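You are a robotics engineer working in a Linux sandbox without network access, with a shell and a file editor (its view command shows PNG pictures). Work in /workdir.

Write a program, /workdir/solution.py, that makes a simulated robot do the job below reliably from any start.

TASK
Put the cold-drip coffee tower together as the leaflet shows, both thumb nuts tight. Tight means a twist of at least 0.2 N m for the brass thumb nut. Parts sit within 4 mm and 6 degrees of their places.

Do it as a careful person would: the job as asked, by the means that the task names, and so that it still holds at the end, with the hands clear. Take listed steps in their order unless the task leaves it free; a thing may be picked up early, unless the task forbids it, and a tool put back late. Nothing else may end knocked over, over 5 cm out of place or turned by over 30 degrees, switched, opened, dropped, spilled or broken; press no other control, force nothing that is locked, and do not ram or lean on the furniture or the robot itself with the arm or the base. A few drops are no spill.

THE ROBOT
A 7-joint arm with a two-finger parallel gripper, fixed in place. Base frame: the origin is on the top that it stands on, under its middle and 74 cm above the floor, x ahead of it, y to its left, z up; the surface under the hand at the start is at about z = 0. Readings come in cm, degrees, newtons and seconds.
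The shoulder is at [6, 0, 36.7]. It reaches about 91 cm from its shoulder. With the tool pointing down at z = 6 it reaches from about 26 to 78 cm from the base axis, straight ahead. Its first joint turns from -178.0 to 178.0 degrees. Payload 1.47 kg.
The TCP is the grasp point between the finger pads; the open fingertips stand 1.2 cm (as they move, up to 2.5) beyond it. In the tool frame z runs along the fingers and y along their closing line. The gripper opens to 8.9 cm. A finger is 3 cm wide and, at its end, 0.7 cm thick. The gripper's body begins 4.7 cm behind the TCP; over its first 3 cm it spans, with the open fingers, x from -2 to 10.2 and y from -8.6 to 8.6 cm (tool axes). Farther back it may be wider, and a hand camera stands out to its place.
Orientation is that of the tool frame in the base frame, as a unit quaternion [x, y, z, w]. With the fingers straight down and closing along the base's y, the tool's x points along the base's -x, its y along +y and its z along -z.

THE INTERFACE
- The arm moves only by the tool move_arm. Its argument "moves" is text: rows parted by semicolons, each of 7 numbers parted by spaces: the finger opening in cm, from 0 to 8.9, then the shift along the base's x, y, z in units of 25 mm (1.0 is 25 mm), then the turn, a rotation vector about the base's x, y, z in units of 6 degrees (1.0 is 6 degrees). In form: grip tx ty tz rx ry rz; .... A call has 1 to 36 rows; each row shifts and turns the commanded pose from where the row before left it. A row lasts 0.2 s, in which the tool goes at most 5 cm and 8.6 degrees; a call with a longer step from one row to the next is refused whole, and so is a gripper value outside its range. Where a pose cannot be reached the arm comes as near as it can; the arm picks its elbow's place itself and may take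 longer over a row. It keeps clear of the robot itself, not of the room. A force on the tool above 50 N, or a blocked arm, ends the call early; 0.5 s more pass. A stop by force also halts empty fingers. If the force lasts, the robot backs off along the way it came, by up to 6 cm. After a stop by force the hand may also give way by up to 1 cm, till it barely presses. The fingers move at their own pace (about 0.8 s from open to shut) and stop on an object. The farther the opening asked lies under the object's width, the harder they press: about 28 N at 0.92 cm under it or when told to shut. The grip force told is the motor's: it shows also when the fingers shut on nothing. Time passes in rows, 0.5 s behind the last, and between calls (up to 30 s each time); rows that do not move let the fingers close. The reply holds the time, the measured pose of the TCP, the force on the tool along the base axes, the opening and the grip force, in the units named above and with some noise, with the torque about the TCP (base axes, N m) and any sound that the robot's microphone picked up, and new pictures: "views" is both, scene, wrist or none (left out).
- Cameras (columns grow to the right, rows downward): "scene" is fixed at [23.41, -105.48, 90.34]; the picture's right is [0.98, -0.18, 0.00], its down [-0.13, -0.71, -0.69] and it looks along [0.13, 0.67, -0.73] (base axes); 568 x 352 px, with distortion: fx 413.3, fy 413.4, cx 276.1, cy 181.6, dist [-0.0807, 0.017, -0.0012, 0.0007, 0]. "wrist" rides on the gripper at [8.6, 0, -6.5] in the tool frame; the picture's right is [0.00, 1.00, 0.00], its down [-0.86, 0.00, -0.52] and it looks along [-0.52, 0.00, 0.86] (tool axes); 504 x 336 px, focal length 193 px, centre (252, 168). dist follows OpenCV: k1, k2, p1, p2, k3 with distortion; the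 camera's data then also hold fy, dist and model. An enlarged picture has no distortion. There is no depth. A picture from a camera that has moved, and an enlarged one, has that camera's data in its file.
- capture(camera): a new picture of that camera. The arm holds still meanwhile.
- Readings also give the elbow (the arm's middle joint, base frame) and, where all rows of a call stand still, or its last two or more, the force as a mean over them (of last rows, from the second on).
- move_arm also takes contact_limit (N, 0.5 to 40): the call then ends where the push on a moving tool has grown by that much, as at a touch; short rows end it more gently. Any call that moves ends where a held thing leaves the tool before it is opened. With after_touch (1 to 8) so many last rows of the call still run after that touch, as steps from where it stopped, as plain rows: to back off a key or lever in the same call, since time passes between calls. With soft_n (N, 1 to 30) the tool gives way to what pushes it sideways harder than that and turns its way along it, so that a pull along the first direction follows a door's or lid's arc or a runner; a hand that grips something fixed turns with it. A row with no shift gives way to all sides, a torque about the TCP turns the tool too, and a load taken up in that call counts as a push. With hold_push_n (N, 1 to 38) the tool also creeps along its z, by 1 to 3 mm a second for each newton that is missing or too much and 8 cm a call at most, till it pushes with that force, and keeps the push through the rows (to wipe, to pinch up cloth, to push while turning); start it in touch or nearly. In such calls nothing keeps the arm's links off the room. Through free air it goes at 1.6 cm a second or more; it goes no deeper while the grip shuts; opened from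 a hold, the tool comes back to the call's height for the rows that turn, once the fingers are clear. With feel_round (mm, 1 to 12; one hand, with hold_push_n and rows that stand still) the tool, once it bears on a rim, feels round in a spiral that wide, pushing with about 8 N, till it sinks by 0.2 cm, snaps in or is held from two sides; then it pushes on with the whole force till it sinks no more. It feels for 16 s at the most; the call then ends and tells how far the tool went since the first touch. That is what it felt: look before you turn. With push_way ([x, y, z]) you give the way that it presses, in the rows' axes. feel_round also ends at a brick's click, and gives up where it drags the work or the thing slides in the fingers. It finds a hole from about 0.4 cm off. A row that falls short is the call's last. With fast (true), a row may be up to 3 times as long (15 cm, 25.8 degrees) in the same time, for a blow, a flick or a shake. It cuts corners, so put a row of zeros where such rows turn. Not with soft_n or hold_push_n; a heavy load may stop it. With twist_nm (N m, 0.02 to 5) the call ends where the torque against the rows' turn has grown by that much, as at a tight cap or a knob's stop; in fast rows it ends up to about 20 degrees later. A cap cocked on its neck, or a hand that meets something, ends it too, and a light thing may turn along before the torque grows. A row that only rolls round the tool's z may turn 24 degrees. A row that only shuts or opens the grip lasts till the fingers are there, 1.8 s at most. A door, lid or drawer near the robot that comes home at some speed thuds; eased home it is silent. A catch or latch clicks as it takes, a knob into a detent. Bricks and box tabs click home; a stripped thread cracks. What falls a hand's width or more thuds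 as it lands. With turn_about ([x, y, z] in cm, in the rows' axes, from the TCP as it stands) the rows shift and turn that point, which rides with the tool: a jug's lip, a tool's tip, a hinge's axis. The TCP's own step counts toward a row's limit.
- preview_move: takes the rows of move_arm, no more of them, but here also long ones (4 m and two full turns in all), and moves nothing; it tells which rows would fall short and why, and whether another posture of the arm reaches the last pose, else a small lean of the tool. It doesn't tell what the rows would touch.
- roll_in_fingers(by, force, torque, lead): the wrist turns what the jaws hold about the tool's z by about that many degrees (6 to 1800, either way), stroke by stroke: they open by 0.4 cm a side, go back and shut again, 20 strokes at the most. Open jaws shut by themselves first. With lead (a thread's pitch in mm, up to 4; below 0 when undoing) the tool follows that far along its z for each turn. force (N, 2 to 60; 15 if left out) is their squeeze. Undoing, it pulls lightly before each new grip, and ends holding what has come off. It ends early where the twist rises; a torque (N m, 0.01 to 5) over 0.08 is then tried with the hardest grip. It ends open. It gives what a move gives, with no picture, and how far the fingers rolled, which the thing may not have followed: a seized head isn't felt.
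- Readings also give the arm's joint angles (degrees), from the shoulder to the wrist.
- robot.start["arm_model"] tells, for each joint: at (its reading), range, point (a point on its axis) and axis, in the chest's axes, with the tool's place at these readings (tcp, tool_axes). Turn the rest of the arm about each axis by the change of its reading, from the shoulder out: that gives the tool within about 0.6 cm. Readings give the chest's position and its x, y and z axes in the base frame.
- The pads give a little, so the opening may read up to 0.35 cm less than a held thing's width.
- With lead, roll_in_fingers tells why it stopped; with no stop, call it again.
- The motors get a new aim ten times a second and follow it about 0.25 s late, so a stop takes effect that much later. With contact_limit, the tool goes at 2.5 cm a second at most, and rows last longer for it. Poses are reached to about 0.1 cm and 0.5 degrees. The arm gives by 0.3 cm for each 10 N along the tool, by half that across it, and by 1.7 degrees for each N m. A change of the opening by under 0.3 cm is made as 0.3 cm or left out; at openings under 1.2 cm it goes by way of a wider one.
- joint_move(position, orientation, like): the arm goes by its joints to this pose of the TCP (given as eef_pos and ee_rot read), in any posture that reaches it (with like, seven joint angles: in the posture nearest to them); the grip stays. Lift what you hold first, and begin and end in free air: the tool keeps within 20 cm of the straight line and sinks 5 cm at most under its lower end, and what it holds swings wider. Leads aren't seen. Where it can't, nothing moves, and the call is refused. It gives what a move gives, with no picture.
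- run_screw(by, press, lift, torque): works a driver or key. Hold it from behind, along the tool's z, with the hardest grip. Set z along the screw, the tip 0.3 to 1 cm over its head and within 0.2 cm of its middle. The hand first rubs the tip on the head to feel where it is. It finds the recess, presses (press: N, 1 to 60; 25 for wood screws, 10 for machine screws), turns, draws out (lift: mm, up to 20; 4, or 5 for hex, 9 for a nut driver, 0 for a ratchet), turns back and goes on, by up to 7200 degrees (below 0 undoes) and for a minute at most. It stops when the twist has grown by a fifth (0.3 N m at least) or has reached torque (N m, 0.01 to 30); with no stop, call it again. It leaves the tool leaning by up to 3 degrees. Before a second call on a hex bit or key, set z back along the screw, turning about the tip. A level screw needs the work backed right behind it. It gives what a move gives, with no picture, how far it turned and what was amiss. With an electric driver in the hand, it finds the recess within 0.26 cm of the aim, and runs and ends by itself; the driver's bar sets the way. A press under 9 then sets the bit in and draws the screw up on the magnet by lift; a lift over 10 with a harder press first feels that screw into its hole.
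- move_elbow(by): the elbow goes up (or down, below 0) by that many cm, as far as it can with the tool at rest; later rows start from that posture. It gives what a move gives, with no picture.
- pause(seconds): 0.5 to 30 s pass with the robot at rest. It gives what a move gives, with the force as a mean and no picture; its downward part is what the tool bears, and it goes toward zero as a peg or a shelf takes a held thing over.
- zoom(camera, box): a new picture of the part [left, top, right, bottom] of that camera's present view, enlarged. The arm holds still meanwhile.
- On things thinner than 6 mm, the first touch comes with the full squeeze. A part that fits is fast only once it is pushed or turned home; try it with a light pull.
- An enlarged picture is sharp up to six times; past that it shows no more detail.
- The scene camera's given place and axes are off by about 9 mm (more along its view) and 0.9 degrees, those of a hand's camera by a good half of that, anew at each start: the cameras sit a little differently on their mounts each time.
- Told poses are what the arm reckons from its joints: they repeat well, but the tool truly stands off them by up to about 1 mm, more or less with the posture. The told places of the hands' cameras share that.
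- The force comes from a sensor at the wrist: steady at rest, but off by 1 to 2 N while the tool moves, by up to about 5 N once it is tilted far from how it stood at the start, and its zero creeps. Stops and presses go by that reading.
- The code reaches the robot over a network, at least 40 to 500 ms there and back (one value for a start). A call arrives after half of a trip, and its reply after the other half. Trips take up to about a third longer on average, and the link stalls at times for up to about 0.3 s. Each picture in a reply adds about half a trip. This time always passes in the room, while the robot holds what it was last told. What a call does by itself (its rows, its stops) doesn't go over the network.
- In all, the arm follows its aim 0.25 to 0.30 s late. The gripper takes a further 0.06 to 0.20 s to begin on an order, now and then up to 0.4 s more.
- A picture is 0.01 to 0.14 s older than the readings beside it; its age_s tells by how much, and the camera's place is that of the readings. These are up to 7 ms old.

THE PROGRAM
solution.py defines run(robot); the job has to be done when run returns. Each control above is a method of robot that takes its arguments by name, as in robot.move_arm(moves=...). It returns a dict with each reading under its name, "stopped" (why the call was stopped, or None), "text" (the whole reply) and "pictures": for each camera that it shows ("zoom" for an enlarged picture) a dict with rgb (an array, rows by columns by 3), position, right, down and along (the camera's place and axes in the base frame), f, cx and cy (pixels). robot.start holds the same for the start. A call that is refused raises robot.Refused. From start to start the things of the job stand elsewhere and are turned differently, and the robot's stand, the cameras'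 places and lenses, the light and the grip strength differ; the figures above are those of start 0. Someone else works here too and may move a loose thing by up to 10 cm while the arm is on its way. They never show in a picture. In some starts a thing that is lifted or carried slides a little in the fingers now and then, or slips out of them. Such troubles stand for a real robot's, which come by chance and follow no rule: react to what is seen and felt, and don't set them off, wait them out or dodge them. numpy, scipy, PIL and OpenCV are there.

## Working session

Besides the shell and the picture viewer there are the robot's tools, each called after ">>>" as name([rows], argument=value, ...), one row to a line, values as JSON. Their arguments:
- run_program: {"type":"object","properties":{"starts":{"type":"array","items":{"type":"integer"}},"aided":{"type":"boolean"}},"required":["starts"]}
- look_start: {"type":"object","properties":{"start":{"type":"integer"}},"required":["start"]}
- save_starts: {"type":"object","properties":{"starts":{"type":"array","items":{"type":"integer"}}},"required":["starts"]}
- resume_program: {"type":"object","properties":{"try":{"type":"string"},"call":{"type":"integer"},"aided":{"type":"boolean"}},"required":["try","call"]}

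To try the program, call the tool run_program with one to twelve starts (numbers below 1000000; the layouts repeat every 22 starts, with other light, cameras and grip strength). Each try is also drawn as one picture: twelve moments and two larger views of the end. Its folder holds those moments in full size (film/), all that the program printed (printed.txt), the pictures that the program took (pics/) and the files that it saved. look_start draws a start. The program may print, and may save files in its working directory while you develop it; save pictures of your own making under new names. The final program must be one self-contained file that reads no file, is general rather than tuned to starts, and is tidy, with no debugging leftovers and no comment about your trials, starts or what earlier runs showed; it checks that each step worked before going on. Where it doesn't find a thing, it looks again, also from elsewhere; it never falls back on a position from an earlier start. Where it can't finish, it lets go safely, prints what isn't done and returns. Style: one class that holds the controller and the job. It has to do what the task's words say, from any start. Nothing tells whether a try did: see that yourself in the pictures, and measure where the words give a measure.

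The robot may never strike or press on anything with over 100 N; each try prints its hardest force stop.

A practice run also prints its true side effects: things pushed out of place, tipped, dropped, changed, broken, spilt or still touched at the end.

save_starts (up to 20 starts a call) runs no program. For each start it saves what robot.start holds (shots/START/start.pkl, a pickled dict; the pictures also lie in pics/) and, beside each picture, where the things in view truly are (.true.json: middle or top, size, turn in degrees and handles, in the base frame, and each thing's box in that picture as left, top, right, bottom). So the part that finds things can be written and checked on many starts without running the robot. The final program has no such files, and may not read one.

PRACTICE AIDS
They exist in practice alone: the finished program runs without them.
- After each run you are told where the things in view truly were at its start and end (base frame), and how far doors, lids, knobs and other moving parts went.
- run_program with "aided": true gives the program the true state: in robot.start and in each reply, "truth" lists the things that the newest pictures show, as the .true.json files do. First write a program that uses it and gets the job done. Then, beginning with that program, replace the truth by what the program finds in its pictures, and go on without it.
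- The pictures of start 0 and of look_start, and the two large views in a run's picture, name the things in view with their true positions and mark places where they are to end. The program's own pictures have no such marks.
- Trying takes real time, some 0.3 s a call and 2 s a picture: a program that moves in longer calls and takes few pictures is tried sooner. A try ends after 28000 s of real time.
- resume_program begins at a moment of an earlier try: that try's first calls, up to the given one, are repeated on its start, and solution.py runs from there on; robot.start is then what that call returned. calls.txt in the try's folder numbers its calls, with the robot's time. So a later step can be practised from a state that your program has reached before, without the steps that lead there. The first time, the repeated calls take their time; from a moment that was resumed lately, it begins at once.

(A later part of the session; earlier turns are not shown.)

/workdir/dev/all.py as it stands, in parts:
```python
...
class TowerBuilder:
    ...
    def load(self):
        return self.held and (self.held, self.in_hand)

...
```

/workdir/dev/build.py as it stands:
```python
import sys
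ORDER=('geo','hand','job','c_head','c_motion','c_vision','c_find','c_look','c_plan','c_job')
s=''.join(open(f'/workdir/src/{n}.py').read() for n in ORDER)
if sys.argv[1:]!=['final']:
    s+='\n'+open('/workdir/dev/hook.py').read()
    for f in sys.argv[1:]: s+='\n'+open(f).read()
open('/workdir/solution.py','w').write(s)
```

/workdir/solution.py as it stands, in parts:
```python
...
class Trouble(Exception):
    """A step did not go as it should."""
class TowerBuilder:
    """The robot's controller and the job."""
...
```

```bash
cd /workdir && sed -n 1365,1743p solution.py
```

```text
    def strain(self, name, tools, width, opening, rises):
        """What speaks against working at each tool pose, to be come to from straight above; inf where it can't be."""
        cloud, cost = self.obstacles(without=name), np.full(len(tools), np.inf)
        height = np.minimum(*(self.clearance(tools, gape, cloud[:0])[1] for gape in (width, opening)))
        left, gap = np.flatnonzero((height > 0) & (posture(tools).spare > 0.05)), np.full(len(tools), 9.0)
        for rise in rises:
            gap[left] = np.minimum(gap[left], self.clearance(raised(tools[left], rise), opening, cloud)[0])
            left = left[gap[left] > -0.05]
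        if len(left):
            cost[left] = (self.postures(tools[left], max(rises), cloud)[0] + self.astray(tools[left]) / 5
                          + 100 * lack(height[left], 0.12) + 1.5 * lack(gap[left], 2) ** 2 + 60 * lack(gap[left], 0.3))
        return cost

    def astray(self, tools):
        """How far the hand reaches, low down, out of the area of the parts, to where unseen things may stand."""
        bulk = carry(tools, [[0, 0, 0], [10, 0, -8], [0, 7, -6], [0, -7, -6], [0, 0, -15], [0, 0, -25]])
        return np.minimum(lack(0.3 * bulk[..., 2], self.outside(bulk)), lack(bulk[..., 2], 33)).max(axis=1)

    def outside(self, points):
        """How far points lie outside of the area in which the parts were found."""
        return (points[..., :2] @ self.yard[:, :2].T + self.yard[:, 2]).max(axis=-1)

    def choose_grasp(self, name, targets, rises, square=True):
        """The best way to take a part to one of targets: its cost, the grip, and the tool's pose for taking it."""
        best, places = Record(cost=np.inf), self.parts[name] @ turns_of(name)
        for grip in grips_for(name, rest_of(name, self.parts[name])):
            if grip.cost >= best.cost:
                break
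            if square and grip.skew:
                continue
            tools = places @ grip.pose
            taking = grip.cost + self.strain(name, tools, grip.width, grip.width + 0.9, (0, HOVER / 2, HOVER))
            for tool in self.failed:
                taking += 4 * (np.abs(tools - tool)[:, :3] * [4, 4, 4, 0.5] < 1).all(axis=(1, 2))
            if taking.min() < best.cost:
                placing = self.strain(name, targets @ grip.pose, grip.width, grip.width + 1.2, rises)
                cost = taking.min() + placing.min(initial=np.inf)
                if cost < best.cost:
                    best = Record(cost=cost, grip=grip, tool=tools[taking.argmin()])
        return best

    def rank_places(self, places, rises):
        """Those places for the held part that its grip allows, the one that suits it best first."""
        cost = self.strain(self.held, places @ inverse(self.in_hand), self.width, self.width + 1.2, rises)
        return places[np.argsort(cost)[:np.isfinite(cost).sum()]]

    def choose_seat(self):
        """Of the held part's poses in the tower, the one that suits its grip best."""
        seats = self.rank_places(self.seats(self.held), rises_of(self.held))
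        if not len(seats):
            raise Trouble(f"the {self.held} can't be put in its seat as it is held")
        return seats[0]

    def free_places(self, name, near, release):
        """Places over the table, between the parts and well within reach, where a part may be let go in a pose."""
        spots = self.parts["stand"][:3, 3] * [1, 1, 0] + level_grid(44, 2)
        radius = np.linalg.norm((spots - SHOULDER)[:, :2], axis=1)
        spots = spots[(radius > 30) & (radius < 66) & (self.outside(spots) < 0)]
        body = carry(release, skin(shape_of(name).solids, 1.5)) * [1, 1, 0]
        centre = (body.max(axis=0) + body.min(axis=0)) / 2
        places = (pose(spots)[:, None] @ turn(EZ, np.arange(0, 360, 15)) @ pose(-centre)).reshape(-1, 4, 4)
        feet = carry(places, np.unique(body.round(1), axis=0))
        cloud = np.concatenate([self.obstacles(without=name), OWN_BODY])
        room = cKDTree(cloud[:, :2]).query(feet[..., :2], distance_upper_bound=7)[0].min(axis=1).clip(0, 7)
        cost = 2 * lack(1, self.outside(feet).max(axis=1)) + np.linalg.norm((places - near)[:, :2, 3], axis=1) / 30
        free = (room > 1.4) & (cost < 12)
        places = places[free][np.argsort((cost - room)[free])[:180:2]] @ release
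        return np.concatenate([places, places @ turn(EZ, 180)]) if release[2, 2] < 1 and name != "valve" else places

    # ---- handling

    def take(self, name, plan):
        """Pick a part up as planned. False if it has moved meanwhile or is not got at, so that a new plan is needed."""
        width, before = plan.grip.width, self.parts[name]
        descent = raised(plan.tool, np.arange(0, HOVER))
        room = self.clearance(descent, width + 0.9, self.obstacles(without=name))[0].min()
        opening = width + np.clip(2 * room - 0.3, 0.9, 2)
        self.failed.append(plan.tool)
        self.set_grip(min(opening, self.grip))
        if not self.reach(plan.tool, HOVER):
            return False
        self.set_grip(opening)
        if not (above := self.inspect(name)):
            self.missed.append(before)
            self.relocate(name, before)
            return False
        seen, moved = self.parts[name], twist_between(before, self.parts[name])
        if np.linalg.norm(moved[:3]) > min(room, 0.7) + 0.15 or np.linalg.norm(moved[3:]) > 5:
            self.failed.pop()
            return False
        tool = seen @ inverse(before) @ plan.tool
        if not self.can_follow(self.line(tool, 1.0)):
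            return False
        self.slide(raised(tool, HOVER - 0.5))
        arrived = self.slide(tool, 0.5, contact_limit=5)
        beside = self.inspect(name)
        if not (arrived and beside and np.linalg.norm((self.parts[name] - seen)[:3, 3]) < 0.4):
            self.slide(raised(tool, HOVER))
            return False
        freedom = np.r_[self.freedom(name, seen), [UPWARD]]
        place, _ = self.refine(name, self.parts[name], [above, beside], freedom, hold=0.3)
        self.set_grip(width - 1.2)
        if not max(width - 0.55, 0.05) < self.reading["gripper_width"] < width + 0.35:
            self.set_grip(opening)
            self.shift(HOVER * EZ)
            return False
        self.failed.pop()
        planned = inverse(plan.grip.pose)
        off = twist_between(planned, inverse(self.tool) @ place @ inverse(seen) @ tool @ planned)
        self.held, self.width = name, width
        self.in_hand = self.seated = nudge(planned, off * [1, 0, 1, 0, 1, 0])  # the pads centre it and square it up
        del self.parts[name]
        self.measure_held(standing=True)
        path = raised(self.aim, np.arange(0, HOVER + 0.1, 1))
        gap = self.clearance(path, width, self.obstacles(), self.load)[0]
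        blocked = np.flatnonzero(gap < min(gap[0] - 0.3, 0.5))
        self.follow(path[:max(blocked[0] - 1, 3)] if len(blocked) else path)
        return True

    def let_go(self, place):
        """Open the fingers and draw the hand up off the part, which stays at place."""
        name, self.held = self.held, None
        self.parts[name] = place
        self.set_grip(self.width + 1.2)
        self.shift(HOVER * EZ)

    def put_aside(self):
        """Set the held part on the table where there is room, as nearly upright as its grip allows."""
        name, near = self.held, self.measure_held()
        for choice, release in enumerate(releases_of(name)):
            for place in self.rank_places(self.free_places(name, near, release), (0, HOVER))[:12:4]:
                if self.reach(place @ inverse(self.in_hand), HOVER):
                    self.measure_held()
                    self.slide(raised(place, 0.9) @ inverse(self.in_hand), 1.0)
                    self.slide(raised(place, -0.5) @ inverse(self.in_hand), 0.2, contact_limit=4)
                    self.let_go(raised(place, -0.3))
                    if choice:
                        self.fallen.add(name)
                        self.relocate(name, place)
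                    return
        raise Trouble(f"the {name} can't be set down as it is held")

    def fetch(self, name, detours_only=False):
        """Pick a part up in a way that suits its seat, first moving it to where that can be done if need be."""
        patience = 12
        for _ in range(10):
            plan = Record(cost=np.inf) if detours_only else self.choose_grasp(name, self.seats(name), rises_of(name))
            detour = self.plan_detour(name) if plan.cost > patience else plan
            direct = plan.cost <= detour.cost + patience / 2
            if not np.isfinite(min(plan.cost, detour.cost)):
                self.make_room(name)
            elif self.take(name, plan if direct else detour):
                if direct or detours_only:
                    return
                self.put_aside()
                patience *= 3
        raise Trouble(f"the {name} could not be picked up")

    def move_aside(self, name):
        """Take a part to a free place; if it slips away meanwhile, find out where it has got to."""
        try:
            self.fetch(name, detours_only=True)
            self.put_aside()
        finally:
            if name not in (*self.parts, self.held):
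                self.recover(name)

    def make_room(self, name):
        """Move aside the loose parts that keep the hand from a part."""
        parts, blockers = dict(self.parts), []
        loose = [other for other in STEPS if other in parts and other not in (name, *self.done)]
        for other in sorted(loose, key=lambda other: np.linalg.norm((parts[other] - parts[name])[:2, 3]))[:3]:
            blockers.append(other)
            self.parts = {kept: at for kept, at in parts.items() if kept not in blockers}
            freed, self.parts = np.isfinite(self.plan_detour(name).cost), parts
            movable = [other for other in blockers if freed and np.isfinite(self.plan_detour(other).cost)]
            if movable:
                return self.move_aside(movable[-1])
        raise Trouble(f"there is no way to take the {name}")

    def plan_detour(self, name):
        """The best way to take a part to a free place, setting it as nearly upright as can be."""
        for release in releases_of(name):
            plan = self.choose_grasp(name, self.free_places(name, self.parts[name], release), (0, HOVER), False)
            if np.isfinite(plan.cost):
                break
        return plan

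    def align(self, goal):
        """Bring the held part to a nearby pose as exactly as the arm's steps allow, and give its place."""
        for _ in range(5):
            place = self.measure_held()
            error = twist_between(place, goal)
            if np.abs(error[3:]).max() > 0.5:
                self.slide(goal @ inverse(self.in_hand), 1.0)
            elif np.abs(error[:3] / [1, 1, 3]).max() > 0.055:
                self.shift(error[:3], 1.0)
            else:
                return place
        return self.measure_held()

    # ---- the job

    def seats(self, name):
        """The poses, all alike, that a part is to have in the tower, using its play to keep the stack in line."""
        base, offset = STEPS[name]
        inward = (self.parts["stand"] - self.parts[base])[:3, 3] * [1, 1, 0]
        return pose(unit(inward) * min(np.linalg.norm(inward), PLAY)) @ self.parts[base] @ pose(offset) @ turns_of(name)

    def in_seat(self, name, rise=0):
        """Whether a part, as last measured, is in its seat or no more than rise over it."""
        middle = [shape_of(name).height / 2 * EZ]
        x, y, z = (carry(self.parts[name], middle) - carry(self.seats(name)[0], middle))[0]
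        return np.linalg.norm([x, y, z - np.clip(z, 0, rise)]) < 0.4 and tilt_of(self.parts[name]) < 6 + 10 * rise

    def sight_seat(self, name):
        """Carry the held part up to its seat, and measure from there what it goes onto."""
        for second_try in (False, True):
            if second_try:
                self.find_tower()
            mouth = raised(self.choose_seat(), kind_of(name).entry)
            stations = self.stations_for(mouth[:3, 3], raised(mouth, 3) @ inverse(self.in_hand))
            if any(self.visit(station) and self.inspect(STEPS[name][0], mouth[:3, 3]) for station in stations):
                return
        raise Trouble(f"the seat of the {name} is not to be seen")

    def trials(self, name, target):
        """Poses round a seat at which to try the held part, each with the push that is allowed there."""
        if name != "valve":
            return [(target, 3.5)] + [(pose(by) @ target, 7) for by in (0 * EX, *(0.1 * circle(5)), *(0.2 * circle(7)))]
        # The camera can't tell well how far the valve has rocked between the pads.
        knob, closing = target @ pose(KNOB * EZ), inverse(self.in_hand)[:3, 1]
        return [(knob @ turn(closing, rock) @ inverse(knob) @ target, 3.5) for rock in (0, 3, -3, 6, -6, 9.5, -9.5)]

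    def insert(self, name):
        """Lower the held part into its seat, trying a little to the sides where it catches."""
        part = kind_of(name)
        self.sight_seat(name)
        self.measure_held()
        target, height = self.choose_seat(), part.entry + 0.6
        self.travel(raised(target, part.drop) @ inverse(self.in_hand), part.entry + 2 - part.drop)
        self.slide(raised(target, height) @ inverse(self.in_hand), 1.0)
        for trial, push in self.trials(name, target):
            above = self.align(raised(trial, height))[2, 3] - target[2, 3] - part.drop
            top = self.tool[2, 3]
            self.shift(-(above + 0.15) * EZ, 0.15, contact_limit=push)
            short = above - (top - self.tool[2, 3])
            if short < np.clip((part.entry - part.drop) / 2, 0.3, 0.7 + 0.8 * part.drop):
                self.let_go(raised(target, part.thread))
                return
            height = part.drop + short + 0.6
            self.shift(0.6 * EZ)
        self.shift((part.entry + 2 - height) * EZ, 0.5)
        raise Trouble(f"the {name} does not go into its seat")

    def stroke(self, name, tool, by, **options):
        """Give a nut a part of a turn, and tell whether the torque was reached.

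        The stroke is short and evenly about the tool's planned heading, as the elbow swings along with the wrist.
        """
        self.set_grip(kind_of(name).width + 1.2)
        self.slide(pose([*self.parts[name][:2, 3], self.aim[2, 3]], tool[:3, :3]) @ turn(EZ, -by / 2))
        return "torque" in str(self.call("roll_in_fingers", by=by, lead=LEAD, **options)["stopped"])

    def tighten(self, name):
        """Turn a nut that is on its stud down, and tell whether it got tight."""
        nut, grip, seat = kind_of(name), grips_for(name, 0)[0].pose, self.seats(name)[0]
        self.parts[name] = pose([*self.parts[name][:2, 3], max(self.parts[name][2, 3], seat[2, 3])])
        tools = raised(self.seats(name), nut.thread) @ grip
        tool = tools[self.strain(name, tools, nut.width, nut.width + 1.2, (0, 4)).argmin()]
        self.set_grip(nut.width + 1.2)
        self.travel(tool, 4)
        tight = False
        if self.inspect(name) and self.slide(pose([*self.parts[name][:2, 3], tool[2, 3]], tool[:3, :3]), 0.4,
                                             contact_limit=5):
            tight = any(self.stroke(name, tool, 90, torque=0.23) for _ in range(32))
            self.stroke(name, tool, 45, force=60, torque=0.4)
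            self.parts[name] = pose([*self.parts[name][:2, 3], seat[2, 3]])
            self.set_grip(nut.width + 1.2)
        self.shift(HOVER * EZ)
        return tight

    def check(self, name):
        """Tell whether a part that was put into the tower sits in its seat, minding that the tower may have moved."""
        if self.review(name) and self.in_seat(name):
            return True
        self.find_tower()
        seat = self.parts[name] = self.seats(name)[0]
        if not self.review(name):
            try:
                self.relocate(name, seat)
            except Trouble:
                print(f"The {name} is hidden; it was felt to go home and lies nowhere else.")
                self.parts[name] = seat
        return self.in_seat(name)

    def recover(self, name):
        """Find a part that was not seen or has slipped away: in the tower if it was lost there, else on the table."""
        near, seat = self.parts["stand"] if self.lost is None else self.lost, self.seats(name)[0]
        if np.linalg.norm((near - seat)[:2, 3]) < 2:
            self.parts[name] = seat
            self.shift(HOVER * EZ)
            if self.review(name):
                return
        self.relocate(name, near)

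    def fit(self, name):
        """Put one part in its place, trying again after each mishap."""
        thread = kind_of(name).thread
        for _ in range(8):
            try:
                if self.held:
                    self.put_aside()
                if name not in self.parts:
                    self.recover(name)
                if not self.in_seat(name, thread):
                    self.fetch(name)
                    self.insert(name)
                tight = not thread or self.tighten(name)
                if self.check(name) and tight:
                    middle = shape_of(name).height / 2 * EZ
                    self.parts[name] = pose([*carry(self.parts[name], [middle])[0, :2], self.seats(name)[0, 2, 3]],
                                            self.seats(name)[0, :3, :3])
                    return
                print(f"Trying again: the {name} is not home.")
            except self.mishaps as trouble:
                print(f"Trying again: {trouble}.")
        raise Trouble(f"the {name} could not be fitted")

    def gather(self):
        """Bring within easy reach any part to which the growing tower would bar the way."""
        loose, later = dict(self.parts), {}
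        for name in STEPS:
            if name in loose:
                later[name] = self.plan_detour(name).cost
            self.parts[name] = self.seats(name)[0]
        self.parts = loose
        for name, cost in later.items():
            if cost > 15 and name in self.parts and not self.held and self.plan_detour(name).cost <= cost - 5:
                try:
                    self.move_aside(name)
                except self.mishaps as trouble:
                    print(f"Leaving the {name} for later: {trouble}.")

    def build(self):
        if not self.parts:
            self.survey()
            self.gather()
        for name in STEPS:
            if name not in self.done:
                self.fit(name)
                self.done.append(name)

    def withdraw(self):
        """Set down whatever is still in the hand, and take the hand well away from the work."""
        with contextlib.suppress(*self.mishaps):
            if self.held:
                self.put_aside()
        with contextlib.suppress(*self.mishaps):
            if self.held:
                self.shift(-self.aim[2, 3] * EZ, 0.4, contact_limit=4)
                self.let_go(self.tool @ self.in_hand)
            for lookout in map(from_polar, self.lookouts):
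                if np.linalg.norm((lookout - self.aim)[:2, 3]) > 18 and self.visit(lookout):
                    break

    def work(self):
        try:
            self.build()
        except Exception as trouble:  # whatever went wrong, the hand still has to let go
            print(f"Giving up: {trouble}.")
        self.withdraw()
        left = [name for name in STEPS if name not in self.done]
        print(f"Not done: {', '.join(left)}." if left else "The tower is together and both nuts are tight.")


def run(robot):
    TowerBuilder(robot).work()
```

>>> run_program(starts=[41,45,46,47,48,50], aided=false)

```text
start 41: the program ran to its end; ended at 1433 s after 634 calls; force stops 0; side effects: none; picture: runs/043_start41/film.png
truly, at the start (base frame, cm): coffee tower stand middle [40.8, 25.3, 12.1], turned -77.0 degrees; clear beaker middle [62.5, 31.1, 3.4], turned 87.0 degrees; dark shelf middle [69.4, 9.1, 0.7], turned -7.0 degrees; amber grounds cup middle [60.3, 20.2, 3.7], turned 147.0 degrees; coffee filter middle [77.5, 36.9, 3.0], turned -87.0 degrees; pale shelf middle [23.0, 8.7, 0.7], turned -179.0 degrees; blue water tank middle [47.6, 3.8, 4.6], turned -86.0 degrees; wooden tank lid middle [24.1, 21.7, 1.0], turned -122.0 degrees; brass drip valve middle [25.4, 36.2, 0.7], turned -4.0 degrees; brass thumb nut middle [74.0, 18.8, 0.8], turned 175.0 degrees; brass thumb nut middle [54.1, 5.8, 0.8], turned 75.0 degrees
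truly, at the end (base frame, cm): coffee tower stand middle [40.8, 25.3, 12.1], turned -77.0 degrees; clear beaker middle [40.9, 25.3, 5.8], turned 129.0 degrees; dark shelf middle [40.8, 25.4, 12.1], turned 102.0 degrees; amber grounds cup middle [40.8, 25.4, 13.9], turned -170.0 degrees; coffee filter middle [40.8, 25.3, 16.2], turned -105.0 degrees; pale shelf middle [40.7, 25.4, 22.1], turned -77.0 degrees; blue water tank middle [40.8, 25.4, 24.8], turned -55.0 degrees; wooden tank lid middle [40.9, 25.3, 29.7], turned 101.0 degrees; brass drip valve middle [40.8, 25.4, 27.8], turned -122.0 degrees; brass thumb nut middle [42.3, 18.7, 23.6], turned 138.0 degrees; brass thumb nut middle [39.3, 32.0, 23.6], turned 76.0 degrees
The tower is together and both nuts are tight.

start 45: the program ran to its end; ended at 1312 s after 656 calls; force stops 0; side effects: none; picture: runs/043_start45/film.png
truly, at the start (base frame, cm): coffee tower stand middle [46.7, 30.4, 12.1], turned 100.0 degrees; clear beaker middle [73.4, 31.3, 3.4], turned 146.0 degrees; dark shelf middle [74.6, 17.6, 0.7], turned 161.0 degrees; amber grounds cup middle [59.9, 14.6, 3.7], turned 46.0 degrees; coffee filter middle [59.1, 39.6, 3.0], turned -9.0 degrees; pale shelf middle [26.4, 11.7, 0.7], turned -150.0 degrees; blue water tank middle [26.6, 29.0, 4.6], turned -23.0 degrees; wooden tank lid middle [32.2, 39.4, 1.0], turned -142.0 degrees; brass drip valve middle [9.4, 34.0, 0.7], turned 155.0 degrees; brass thumb nut middle [45.2, 15.3, 0.8], turned -45.0 degrees; brass thumb nut middle [61.8, 26.1, 0.8], turned 93.0 degrees; wooden valve holder middle [22.0, 39.5, 2.0], turned -175.0 degrees
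truly, at the end (base frame, cm): coffee tower stand middle [46.7, 30.4, 12.1], turned 100.0 degrees; clear beaker middle [46.7, 30.5, 5.8], turned -162.0 degrees; dark shelf middle [46.7, 30.4, 12.1], turned -80.0 degrees; amber grounds cup middle [46.7, 30.4, 13.9], turned 98.0 degrees; coffee filter middle [46.8, 30.4, 16.2], turned 19.0 degrees; pale shelf middle [46.7, 30.5, 22.1], turned -80.0 degrees; blue water tank middle [46.8, 30.3, 24.8], turned -43.0 degrees; wooden tank lid middle [46.7, 30.4, 29.7], turned 162.0 degrees; brass drip valve middle [46.7, 30.5, 27.8], turned -155.0 degrees; brass thumb nut middle [45.5, 37.1, 23.6], turned -130.0 degrees; brass thumb nut middle [47.9, 23.7, 23.6], turned -16.0 degrees
The tower is together and both nuts are tight.

start 46: the program ran to its end; ended at 1375 s after 672 calls; force stops 0; side effects: none; picture: runs/043_start46/film.png
truly, at the start (base frame, cm): coffee tower stand middle [24.4, -37.9, 12.1], turned 87.0 degrees; clear beaker middle [36.2, -53.9, 3.4], turned -82.0 degrees; dark shelf middle [24.9, -60.3, 0.7], turned -85.0 degrees; amber grounds cup middle [37.3, -67.0, 3.7], turned 143.0 degrees; coffee filter middle [27.3, -79.0, 3.0], turned 153.0 degrees; pale shelf middle [31.0, -16.1, 0.7], turned 93.0 degrees; blue water tank middle [9.5, -38.0, 4.6], turned -91.0 degrees; wooden tank lid middle [40.8, -4.1, 1.0], turned 76.0 degrees; brass drip valve middle [11.5, -27.5, 0.7], turned 125.0 degrees; brass thumb nut middle [37.9, -33.4, 0.8], turned -13.0 degrees; brass thumb nut middle [35.8, 5.1, 0.8], turned -21.0 degrees; leaflet middle [-7.4, -76.5, 13.3], turned 93.0 degrees
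truly, at the end (base frame, cm): coffee tower stand middle [24.3, -37.9, 12.1], turned 86.0 degrees; clear beaker middle [24.4, -38.1, 5.8], turned -80.0 degrees; dark shelf middle [24.3, -38.0, 12.1], turned -93.0 degrees; amber grounds cup middle [24.4, -38.0, 13.9], turned 145.0 degrees; pale shelf middle [24.4, -38.0, 22.1], turned 86.0 degrees; blue water tank middle [24.4, -37.9, 24.8], turned -76.0 degrees; wooden tank lid middle [24.4, -37.9, 29.7], turned -31.0 degrees; brass drip valve middle [24.3, -37.9, 27.8], turned 161.0 degrees; brass thumb nut middle [23.9, -44.7, 23.6], turned -28.0 degrees; brass thumb nut middle [24.8, -31.2, 23.6], turned 146.0 degrees
The tower is together and both nuts are tight.

start 47: the program ran to its end; ended at 1328 s after 954 calls; force stops 0; side effects: drip beaker broken; picture: runs/043_start47/film.png
truly, at the start (base frame, cm): coffee tower stand middle [43.1, 20.4, 12.1], turned 81.0 degrees; clear beaker middle [36.7, 37.4, 3.4], turned 44.0 degrees; dark shelf middle [77.1, 24.2, 0.7], turned -155.0 degrees; amber grounds cup middle [81.0, 37.1, 3.7], turned 122.0 degrees; coffee filter middle [67.0, 37.1, 3.0], turned -89.0 degrees; pale shelf middle [22.5, 8.8, 0.7], turned -180.0 degrees; blue water tank middle [55.4, 40.6, 4.6], turned -72.0 degrees; wooden tank lid middle [25.7, 21.3, 1.0], turned -137.0 degrees; brass drip valve middle [26.9, 45.0, 2.7], turned 158.0 degrees; brass thumb nut middle [58.5, 22.0, 0.8], turned -96.0 degrees; brass thumb nut middle [64.3, 31.0, 0.8], turned 177.0 degrees; wooden valve holder middle [25.6, 39.8, 2.0], turned -178.0 degrees; tall bamboo post middle [-12.5, 25.5, 9.4], turned -175.0 degrees; red strainer middle [-11.0, 36.5, 2.5], turned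 180.0 degrees; tallest bamboo post middle [-19.5, 16.8, 11.5], turned -171.0 degrees; short bamboo post middle [-19.5, 23.5, 5.1], turned 177.0 degrees
truly, at the end (base frame, cm): coffee tower stand middle [43.1, 20.4, 12.1], turned 81.0 degrees; clear beaker middle [483.0, 297.5, -6073.5], turned 40.0 degrees; dark shelf middle [77.1, 24.2, 0.7], turned -155.0 degrees; amber grounds cup middle [81.0, 37.1, 3.7], turned 122.0 degrees; coffee filter middle [67.0, 37.1, 3.0], turned -89.0 degrees; pale shelf middle [22.5, 8.8, 0.7], turned -180.0 degrees; blue water tank middle [55.4, 40.6, 4.6], turned -72.0 degrees; wooden tank lid middle [25.7, 21.3, 1.0], turned -137.0 degrees; brass drip valve middle [26.9, 45.0, 2.7], turned 158.0 degrees; brass thumb nut middle [58.5, 22.0, 0.8], turned -96.0 degrees; brass thumb nut middle [64.3, 31.0, 0.8], turned 177.0 degrees; wooden valve holder middle [25.6, 39.8, 2.0], turned -178.0 degrees
Trying again: the beaker slipped out of the fingers.
Trying again: the beaker slipped out of the fingers.
Trying again: the beaker was not found.
Trying again: the beaker was not found.
Trying again: the beaker was not found.
Trying again: the beaker was not found.
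Trying again: the beaker was not found.
Trying again: the beaker was not found.
Giving up: the beaker could not be fitted.
Not done: beaker, dark shelf, cup, filter, pale shelf, nut 1, nut 2, tank, lid, valve.

start 48: the program ran to its end; ended at 1365 s after 643 calls; force stops 0; side effects: none; picture: runs/043_start48/film.png
truly, at the start (base frame, cm): coffee tower stand middle [45.9, -15.2, 12.1], turned -125.0 degrees; clear beaker middle [74.8, -28.7, 3.4], turned 51.0 degrees; dark shelf middle [59.9, -42.6, 0.7], turned 60.0 degrees; amber grounds cup middle [66.1, -17.5, 3.7], turned 72.0 degrees; coffee filter middle [51.7, -37.5, 3.0], turned 78.0 degrees; pale shelf middle [25.6, -15.3, 0.7], turned -120.0 degrees; blue water tank middle [39.4, -2.1, 4.6], turned -41.0 degrees; wooden tank lid middle [25.4, 3.4, 1.0], turned 147.0 degrees; brass drip valve middle [41.9, 9.7, 0.7], turned -19.0 degrees; brass thumb nut middle [39.3, -35.4, 0.8], turned 91.0 degrees; brass thumb nut middle [50.3, 3.0, 0.8], turned -108.0 degrees; wooden valve holder middle [36.4, 12.4, 2.0], turned 140.0 degrees
truly, at the end (base frame, cm): coffee tower stand middle [45.8, -15.1, 12.1], turned -126.0 degrees; clear beaker middle [45.9, -15.0, 5.8], turned 93.0 degrees; dark shelf middle [45.9, -15.1, 12.1], turned -126.0 degrees; amber grounds cup middle [45.9, -15.1, 13.9], turned 102.0 degrees; coffee filter middle [46.1, -15.1, 16.2], turned 96.0 degrees; pale shelf middle [45.9, -15.1, 22.1], turned -126.0 degrees; blue water tank middle [45.9, -15.0, 24.8], turned -59.0 degrees; wooden tank lid middle [45.8, -15.1, 29.7], turned -159.0 degrees; brass drip valve middle [45.8, -15.1, 27.8], turned -157.0 degrees; brass thumb nut middle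 [41.8, -20.6, 23.6], turned 42.0 degrees; brass thumb nut middle [49.8, -9.6, 23.6], turned -122.0 degrees
The tower is together and both nuts are tight.

start 50: the program ran to its end; ended at 1321 s after 612 calls; force stops 0; side effects: none; picture: runs/043_start50/film.png
truly, at the start (base frame, cm): coffee tower stand middle [39.2, -6.0, 12.1], turned 135.0 degrees; clear beaker middle [55.1, -13.4, 3.4], turned -49.0 degrees; dark shelf middle [55.0, -33.2, 0.7], turned -54.0 degrees; amber grounds cup middle [66.0, -22.1, 3.7], turned -108.0 degrees; coffee filter middle [63.7, -6.8, 3.0], turned 19.0 degrees; pale shelf middle [25.9, 12.7, 0.7], turned 105.0 degrees; blue water tank middle [27.6, 32.2, 4.6], turned -47.0 degrees; wooden tank lid middle [16.0, 25.6, 1.0], turned -17.0 degrees; brass drip valve middle [25.6, -15.3, 0.7], turned 10.0 degrees; brass thumb nut middle [53.4, -0.3, 0.8], turned 18.0 degrees; brass thumb nut middle [36.9, 16.7, 0.8], turned -26.0 degrees; wooden valve holder middle [32.9, 23.0, 2.0], turned 140.0 degrees
truly, at the end (base frame, cm): coffee tower stand middle [39.3, -6.0, 12.1], turned 135.0 degrees; clear beaker middle [39.4, -6.0, 5.8], turned -42.0 degrees; dark shelf middle [39.3, -6.1, 12.1], turned -45.0 degrees; amber grounds cup middle [39.3, -6.0, 13.9], turned -44.0 degrees; pale shelf middle [39.4, -6.0, 22.1], turned 135.0 degrees; blue water tank middle [39.4, -6.0, 24.8], turned -60.0 degrees; wooden tank lid middle [39.3, -5.9, 29.7], turned -38.0 degrees; brass drip valve middle [39.4, -5.9, 27.8], turned -96.0 degrees; brass thumb nut middle [34.5, -1.2, 23.6], turned 3.0 degrees; brass thumb nut middle [44.1, -10.8, 23.6], turned -33.0 degrees
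The tower is together and both nuts are tight.
```

View /workdir/runs/043_start47/film.png

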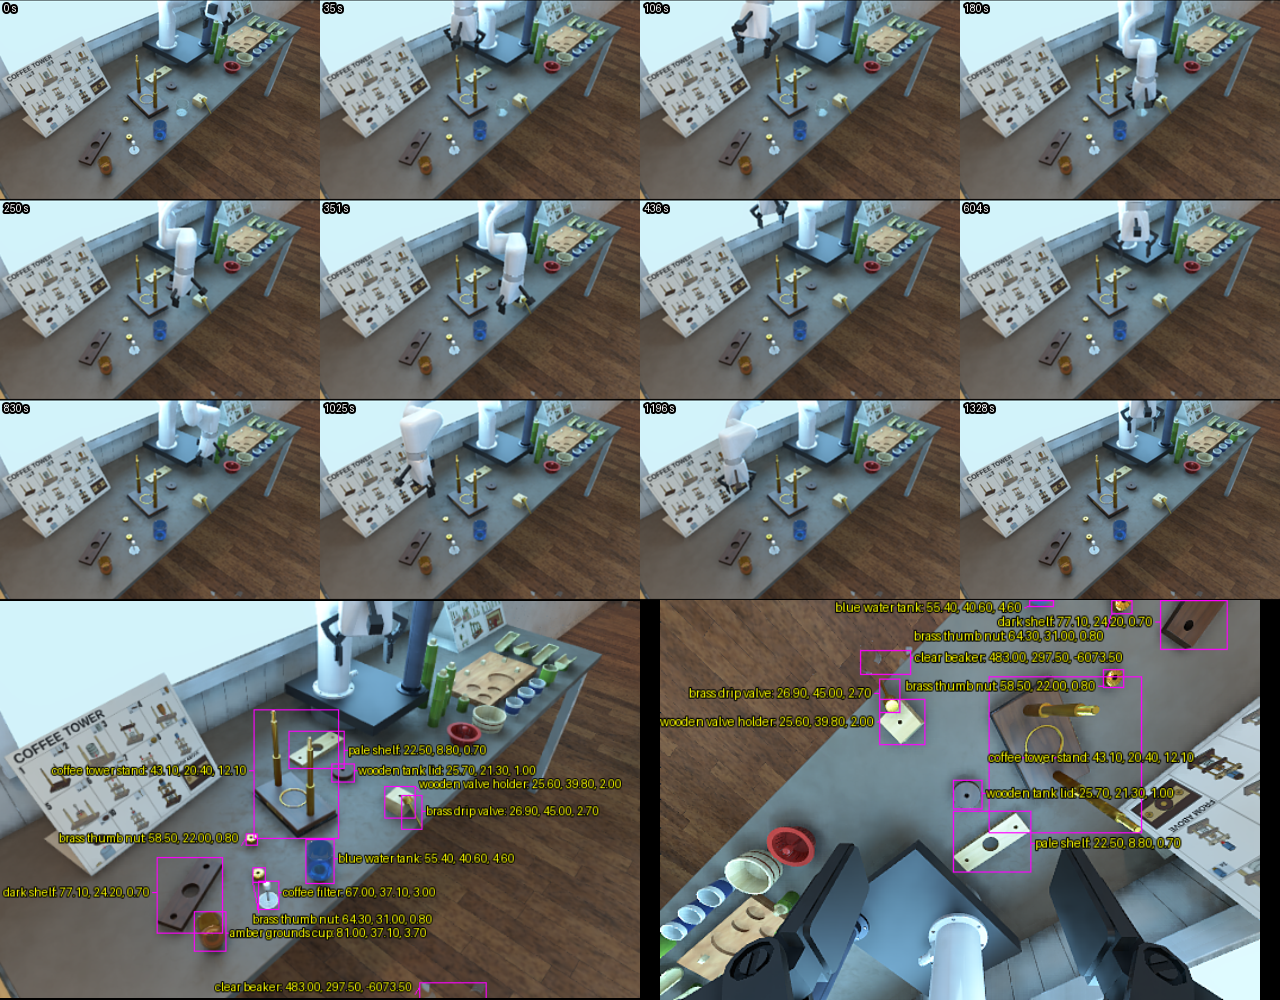

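```bash
cd /workdir/runs/043_start47 && ls && ls pics | wc -l && sed -n 1,400p calls.txt | cut -c1-170 | sed -n 60,175p
```

```text
calls.txt
film
film.png
pics
printed.txt
solution.py
548
60 118.6 s pause
61 118.7 s capture
62 122.0 s joint_move
63 123.2 s pause
64 123.3 s capture
65 125.4 s joint_move
66 126.5 s pause
67 126.7 s capture
68 129.4 s joint_move
69 130.5 s pause
70 130.7 s capture
71 133.1 s joint_move
72 135.4 s joint_move
73 136.5 s pause
74 136.7 s capture
75 168.0 s move_arm
76 170.9 s joint_move
77 173.3 s joint_move
78 174.1 s move_arm
79 175.2 s pause
80 175.4 s zoom
81 175.7 s preview_move
82 176.5 s move_arm
83 179.8 s move_arm
84 180.9 s pause
85 181.0 s zoom
86 182.5 s move_arm
87 183.7 s pause
88 183.8 s zoom
89 186.2 s move_arm
90 188.0 s joint_move
91 189.5 s joint_move
92 190.6 s pause
93 190.8 s capture
94 192.7 s joint_move
95 193.8 s pause
96 194.0 s capture
97 196.0 s joint_move
98 197.1 s pause
99 197.2 s capture
100 199.2 s joint_move
101 200.3 s pause
102 200.4 s capture
103 202.9 s move_arm
104 205.0 s joint_move
105 206.2 s pause
106 206.3 s zoom
107 207.7 s joint_move
108 208.8 s pause
109 208.9 s zoom
110 211.4 s joint_move
111 212.6 s pause
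112 212.7 s zoom
113 218.1 s move_arm
114 220.1 s joint_move
115 221.0 s move_arm
116 222.1 s pause
117 222.2 s zoom
118 222.5 s preview_move
119 223.3 s move_arm
120 226.6 s move_arm
121 227.7 s pause
122 227.8 s zoom
123 229.4 s move_arm
124 230.6 s pause
125 230.7 s zoom
126 233.1 s move_arm
127 235.0 s joint_move
128 236.5 s joint_move
129 237.7 s pause
130 237.8 s capture
131 239.1 s joint_move
132 240.2 s pause
133 240.4 s capture
134 241.5 s joint_move
135 242.7 s pause
136 242.8 s capture
137 244.7 s joint_move
138 245.9 s pause
139 246.0 s capture
140 248.4 s move_arm
141 250.5 s joint_move
142 251.6 s pause
143 251.7 s zoom
144 252.9 s joint_move
145 254.4 s joint_move
146 255.5 s joint_move
147 256.6 s pause
148 256.7 s zoom
149 258.7 s joint_move
150 259.8 s pause
151 259.9 s zoom
152 264.6 s joint_move
153 265.7 s pause
154 265.8 s zoom
155 267.1 s joint_move
156 268.3 s joint_move
157 269.4 s pause
158 269.6 s zoom
159 270.9 s joint_move
160 272.1 s joint_move
161 273.3 s pause
162 273.4 s zoom
163 279.5 s joint_move
164 280.6 s pause
165 280.8 s zoom
166 282.7 s joint_move
167 283.9 s pause
168 284.0 s zoom
169 286.1 s joint_move
170 288.4 s joint_move
171 290.3 s joint_move
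172 291.4 s pause
173 291.6 s zoom
174 297.3 s joint_move
175 299.1 s joint_move
```

```bash
cd /workdir/runs/043_start47 && ls pics | sed -n 1,140p | grep png | tr '\n' ' '; python3 - <<'E'
import json,glob
fs=sorted(glob.glob('pics/*.json'))
print(open(fs[30]).read()[:600])
E
```

```text
000_scene.png 000_wrist.png 007_wrist.png 011_wrist.png 014_wrist.png 019_wrist.png 023_wrist.png 026_wrist.png 030_wrist.png 034_wrist.png 035_zoom.png 038_wrist.png 039_zoom.png 044_wrist.png 045_zoom.png 049_wrist.png 052_wrist.png 057_wrist.png 061_wrist.png 066_wrist.png 070_wrist.png 075_wrist.png 078_wrist.png 082_wrist.png 085_wrist.png 090_wrist.png 097_zoom.png 1002_wrist.png 1006_wrist.png 103_zoom.png 106_zoom.png 112_wrist.png 115_wrist.png 118_wrist.png 122_wrist.png 126_zoom.png 129_zoom.png 133_zoom.png 138_zoom.png 144_zoom.png 147_zoom.png 153_wrist.png 156_wrist.png 159_wrist.png 162_wrist.png 167_zoom.png 172_zoom.png 175_zoom.png 179_zoom.png 183_zoom.png 187_zoom.png 191_zoom.png 194_zoom.png 199_zoom.png 205_wrist.png 208_wrist.png 211_wrist.png 214_wrist.png 219_zoom.png 222_zoom.png 225_zoom.png 228_zoom.png 232_zoom.png 235_zoom.png 241_zoom.png 245_zoom.png 250_zoom.png 254_wrist.png 257_wrist.png 261_wrist.png {"position": [42.44, 43.85, 12.37], "right": [0.7409, -0.6715, 0.0068], "down": [-0.5773, -0.6317, 0.5173], "along": [-0.3431, -0.3873, -0.8557], "f": 323.9, "cx": 253.7, "cy": 87.4, "age_s": 0.042}
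```

```bash
cd /workdir/runs/043_start47 && rm -f ../../v/a.png && python3 - <<'E'
from PIL import Image, ImageDraw
import json
fs=['097_zoom','103_zoom','106_zoom','112_wrist','126_zoom','138_zoom','144_zoom','147_zoom','153_wrist']
W=Image.new('RGB',(504*3,336*3))
for i,f in enumerate(fs):
    im=Image.open(f'pics/{f}.png').convert('RGB').resize((504,336)); d=ImageDraw.Draw(im); j=json.load(open(f'pics/{f}.json')); d.text((3,3),f+' '+str(j['position']),fill=(255,255,0))
    W.paste(im,(504*(i%3),336*(i//3)))
W.save('../../v/a.png')
E
```

```text
(no output)
```

View /workdir/v/a.png

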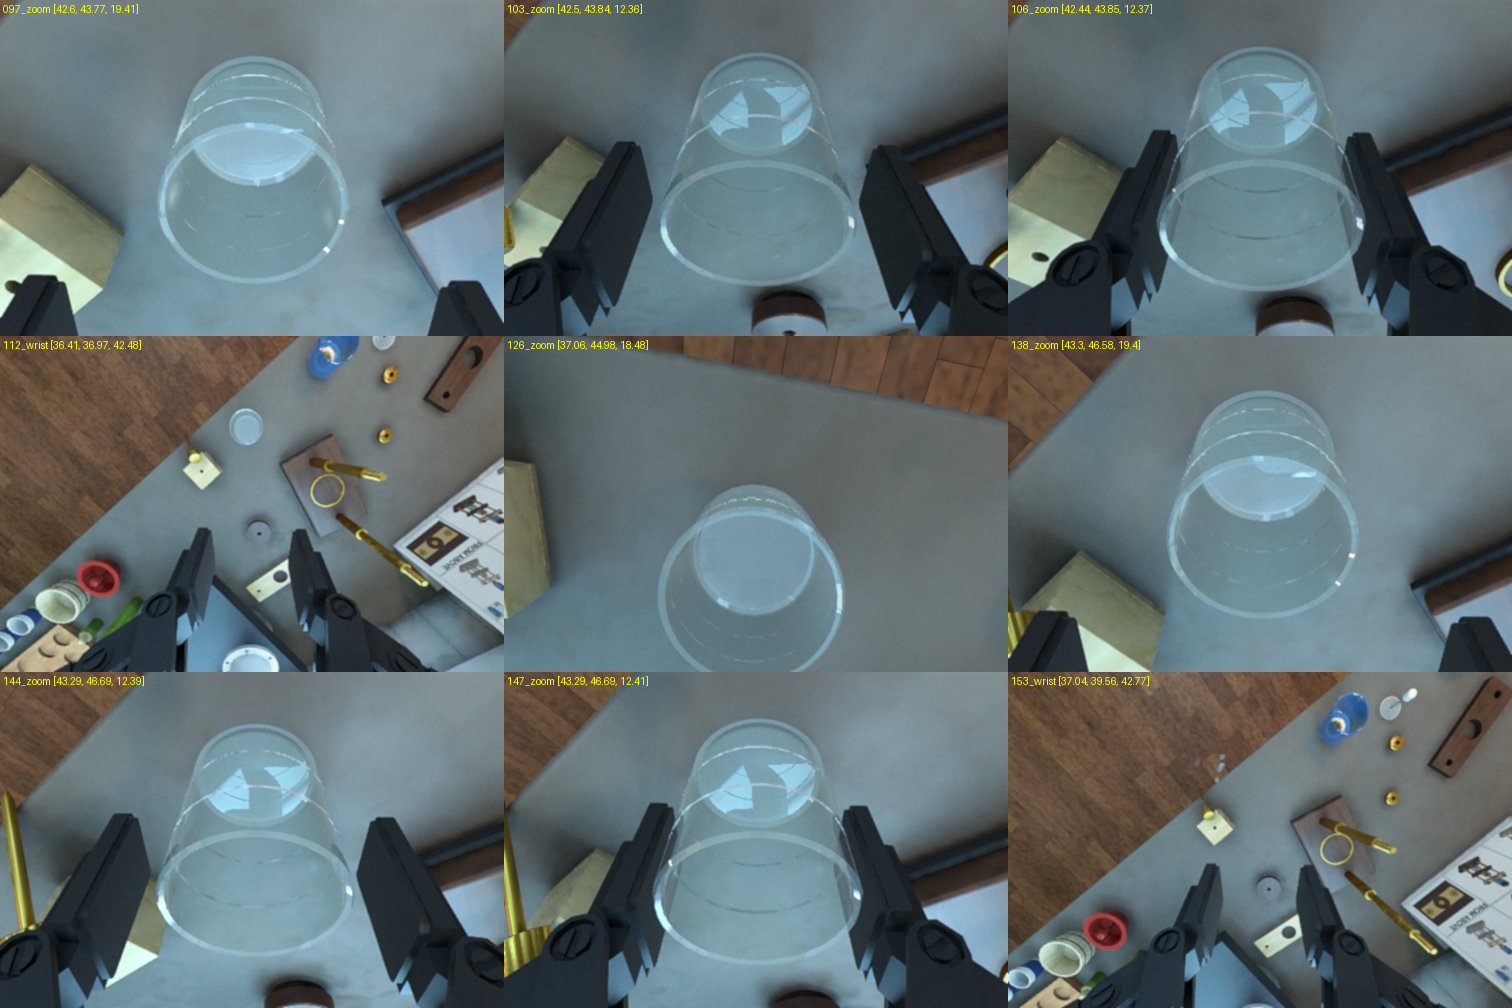

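```bash
cd /workdir && cp solution.py final_v1.py && cp -r src src_bak9 && cat > dev/x_stop.py <<'E'
_fit3=TowerBuilder.fit
def _fit4(s,name):
    if name!='beaker' or s.robot.n>400: raise Trouble('stop here')
    return _fit3(s,name)
TowerBuilder.fit=_fit4
_rel=TowerBuilder.relocate
def _rel2(s,name,near):
    if s.robot.n>125: raise RuntimeError('stop here')
    return _rel(s,name,near)
TowerBuilder.relocate=_rel2
E
python3 dev/build.py dev/x_stop.py; grep -l "slipped" runs/0*/printed.txt | wc -l; for f in runs/03[3-9]*/printed.txt runs/04[013]*/printed.txt; do n=$(grep slipped $f | sed 's/Trying again: the //; s/ slipped.*//' | tr '\n' ','); [ -n "$n" ] && echo "$f $n"; done
```

```text
25
runs/033_start20/printed.txt pale shelf,
runs/035_start15/printed.txt the pale shelf,
runs/037_start26/printed.txt beaker,cup,
runs/037_start30/printed.txt tank,
runs/037_start31/printed.txt beaker,
runs/037_start32/printed.txt nut 1,nut 1,
runs/037_start34/printed.txt pale shelf,
runs/037_start36/printed.txt nut 1,
runs/037_start37/printed.txt nut 2,
runs/037_start38/printed.txt nut 1,tank,
runs/037_start40/printed.txt pale shelf,pale shelf,nut 2,
runs/040_start38/printed.txt tank,
runs/041_start31/printed.txt tank,
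runs/041_start38/printed.txt cup,nut 2,
runs/043_start47/printed.txt beaker,beaker,
```

>>> run_program(starts=[47], aided=true)

```text
start 47: the program ran to its end; ended at 219 s after 123 calls; force stops 0; side effects: none; picture: runs/044_start47/film.png
truly, at the start (base frame, cm): coffee tower stand middle [43.1, 20.4, 12.1], turned 81.0 degrees; clear beaker middle [36.7, 37.4, 3.4], turned 44.0 degrees; dark shelf middle [77.1, 24.2, 0.7], turned -155.0 degrees; amber grounds cup middle [81.0, 37.1, 3.7], turned 122.0 degrees; coffee filter middle [67.0, 37.1, 3.0], turned -89.0 degrees; pale shelf middle [22.5, 8.8, 0.7], turned -180.0 degrees; blue water tank middle [55.4, 40.6, 4.6], turned -72.0 degrees; wooden tank lid middle [25.7, 21.3, 1.0], turned -137.0 degrees; brass drip valve middle [26.9, 45.0, 2.7], turned 158.0 degrees; brass thumb nut middle [58.5, 22.0, 0.8], turned -96.0 degrees; brass thumb nut middle [64.3, 31.0, 0.8], turned 177.0 degrees; wooden valve holder middle [25.6, 39.8, 2.0], turned -178.0 degrees; tall bamboo post middle [-12.5, 25.5, 9.4], turned -175.0 degrees; red strainer middle [-11.0, 36.5, 2.5], turned 180.0 degrees; tallest bamboo post middle [-19.5, 16.8, 11.5], turned -171.0 degrees; short bamboo post middle [-19.5, 23.5, 5.1], turned 177.0 degrees
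truly, at the end (base frame, cm): coffee tower stand middle [43.1, 20.4, 12.1], turned 81.0 degrees; clear beaker middle [43.2, 20.4, 5.8], turned 41.0 degrees; dark shelf middle [77.1, 24.2, 0.7], turned -155.0 degrees; amber grounds cup middle [81.0, 37.1, 3.7], turned 122.0 degrees; coffee filter middle [67.0, 37.1, 3.0], turned -89.0 degrees; pale shelf middle [22.5, 8.8, 0.7], turned -180.0 degrees; blue water tank middle [55.4, 40.6, 4.6], turned -72.0 degrees; wooden tank lid middle [25.7, 21.3, 1.0], turned -137.0 degrees; brass drip valve middle [26.9, 45.0, 2.7], turned 158.0 degrees; brass thumb nut middle [58.5, 22.0, 0.8], turned -96.0 degrees; brass thumb nut middle [64.3, 31.0, 0.8], turned 177.0 degrees
Giving up: stop here.
Not done: dark shelf, cup, filter, pale shelf, nut 1, nut 2, tank, lid, valve.
```

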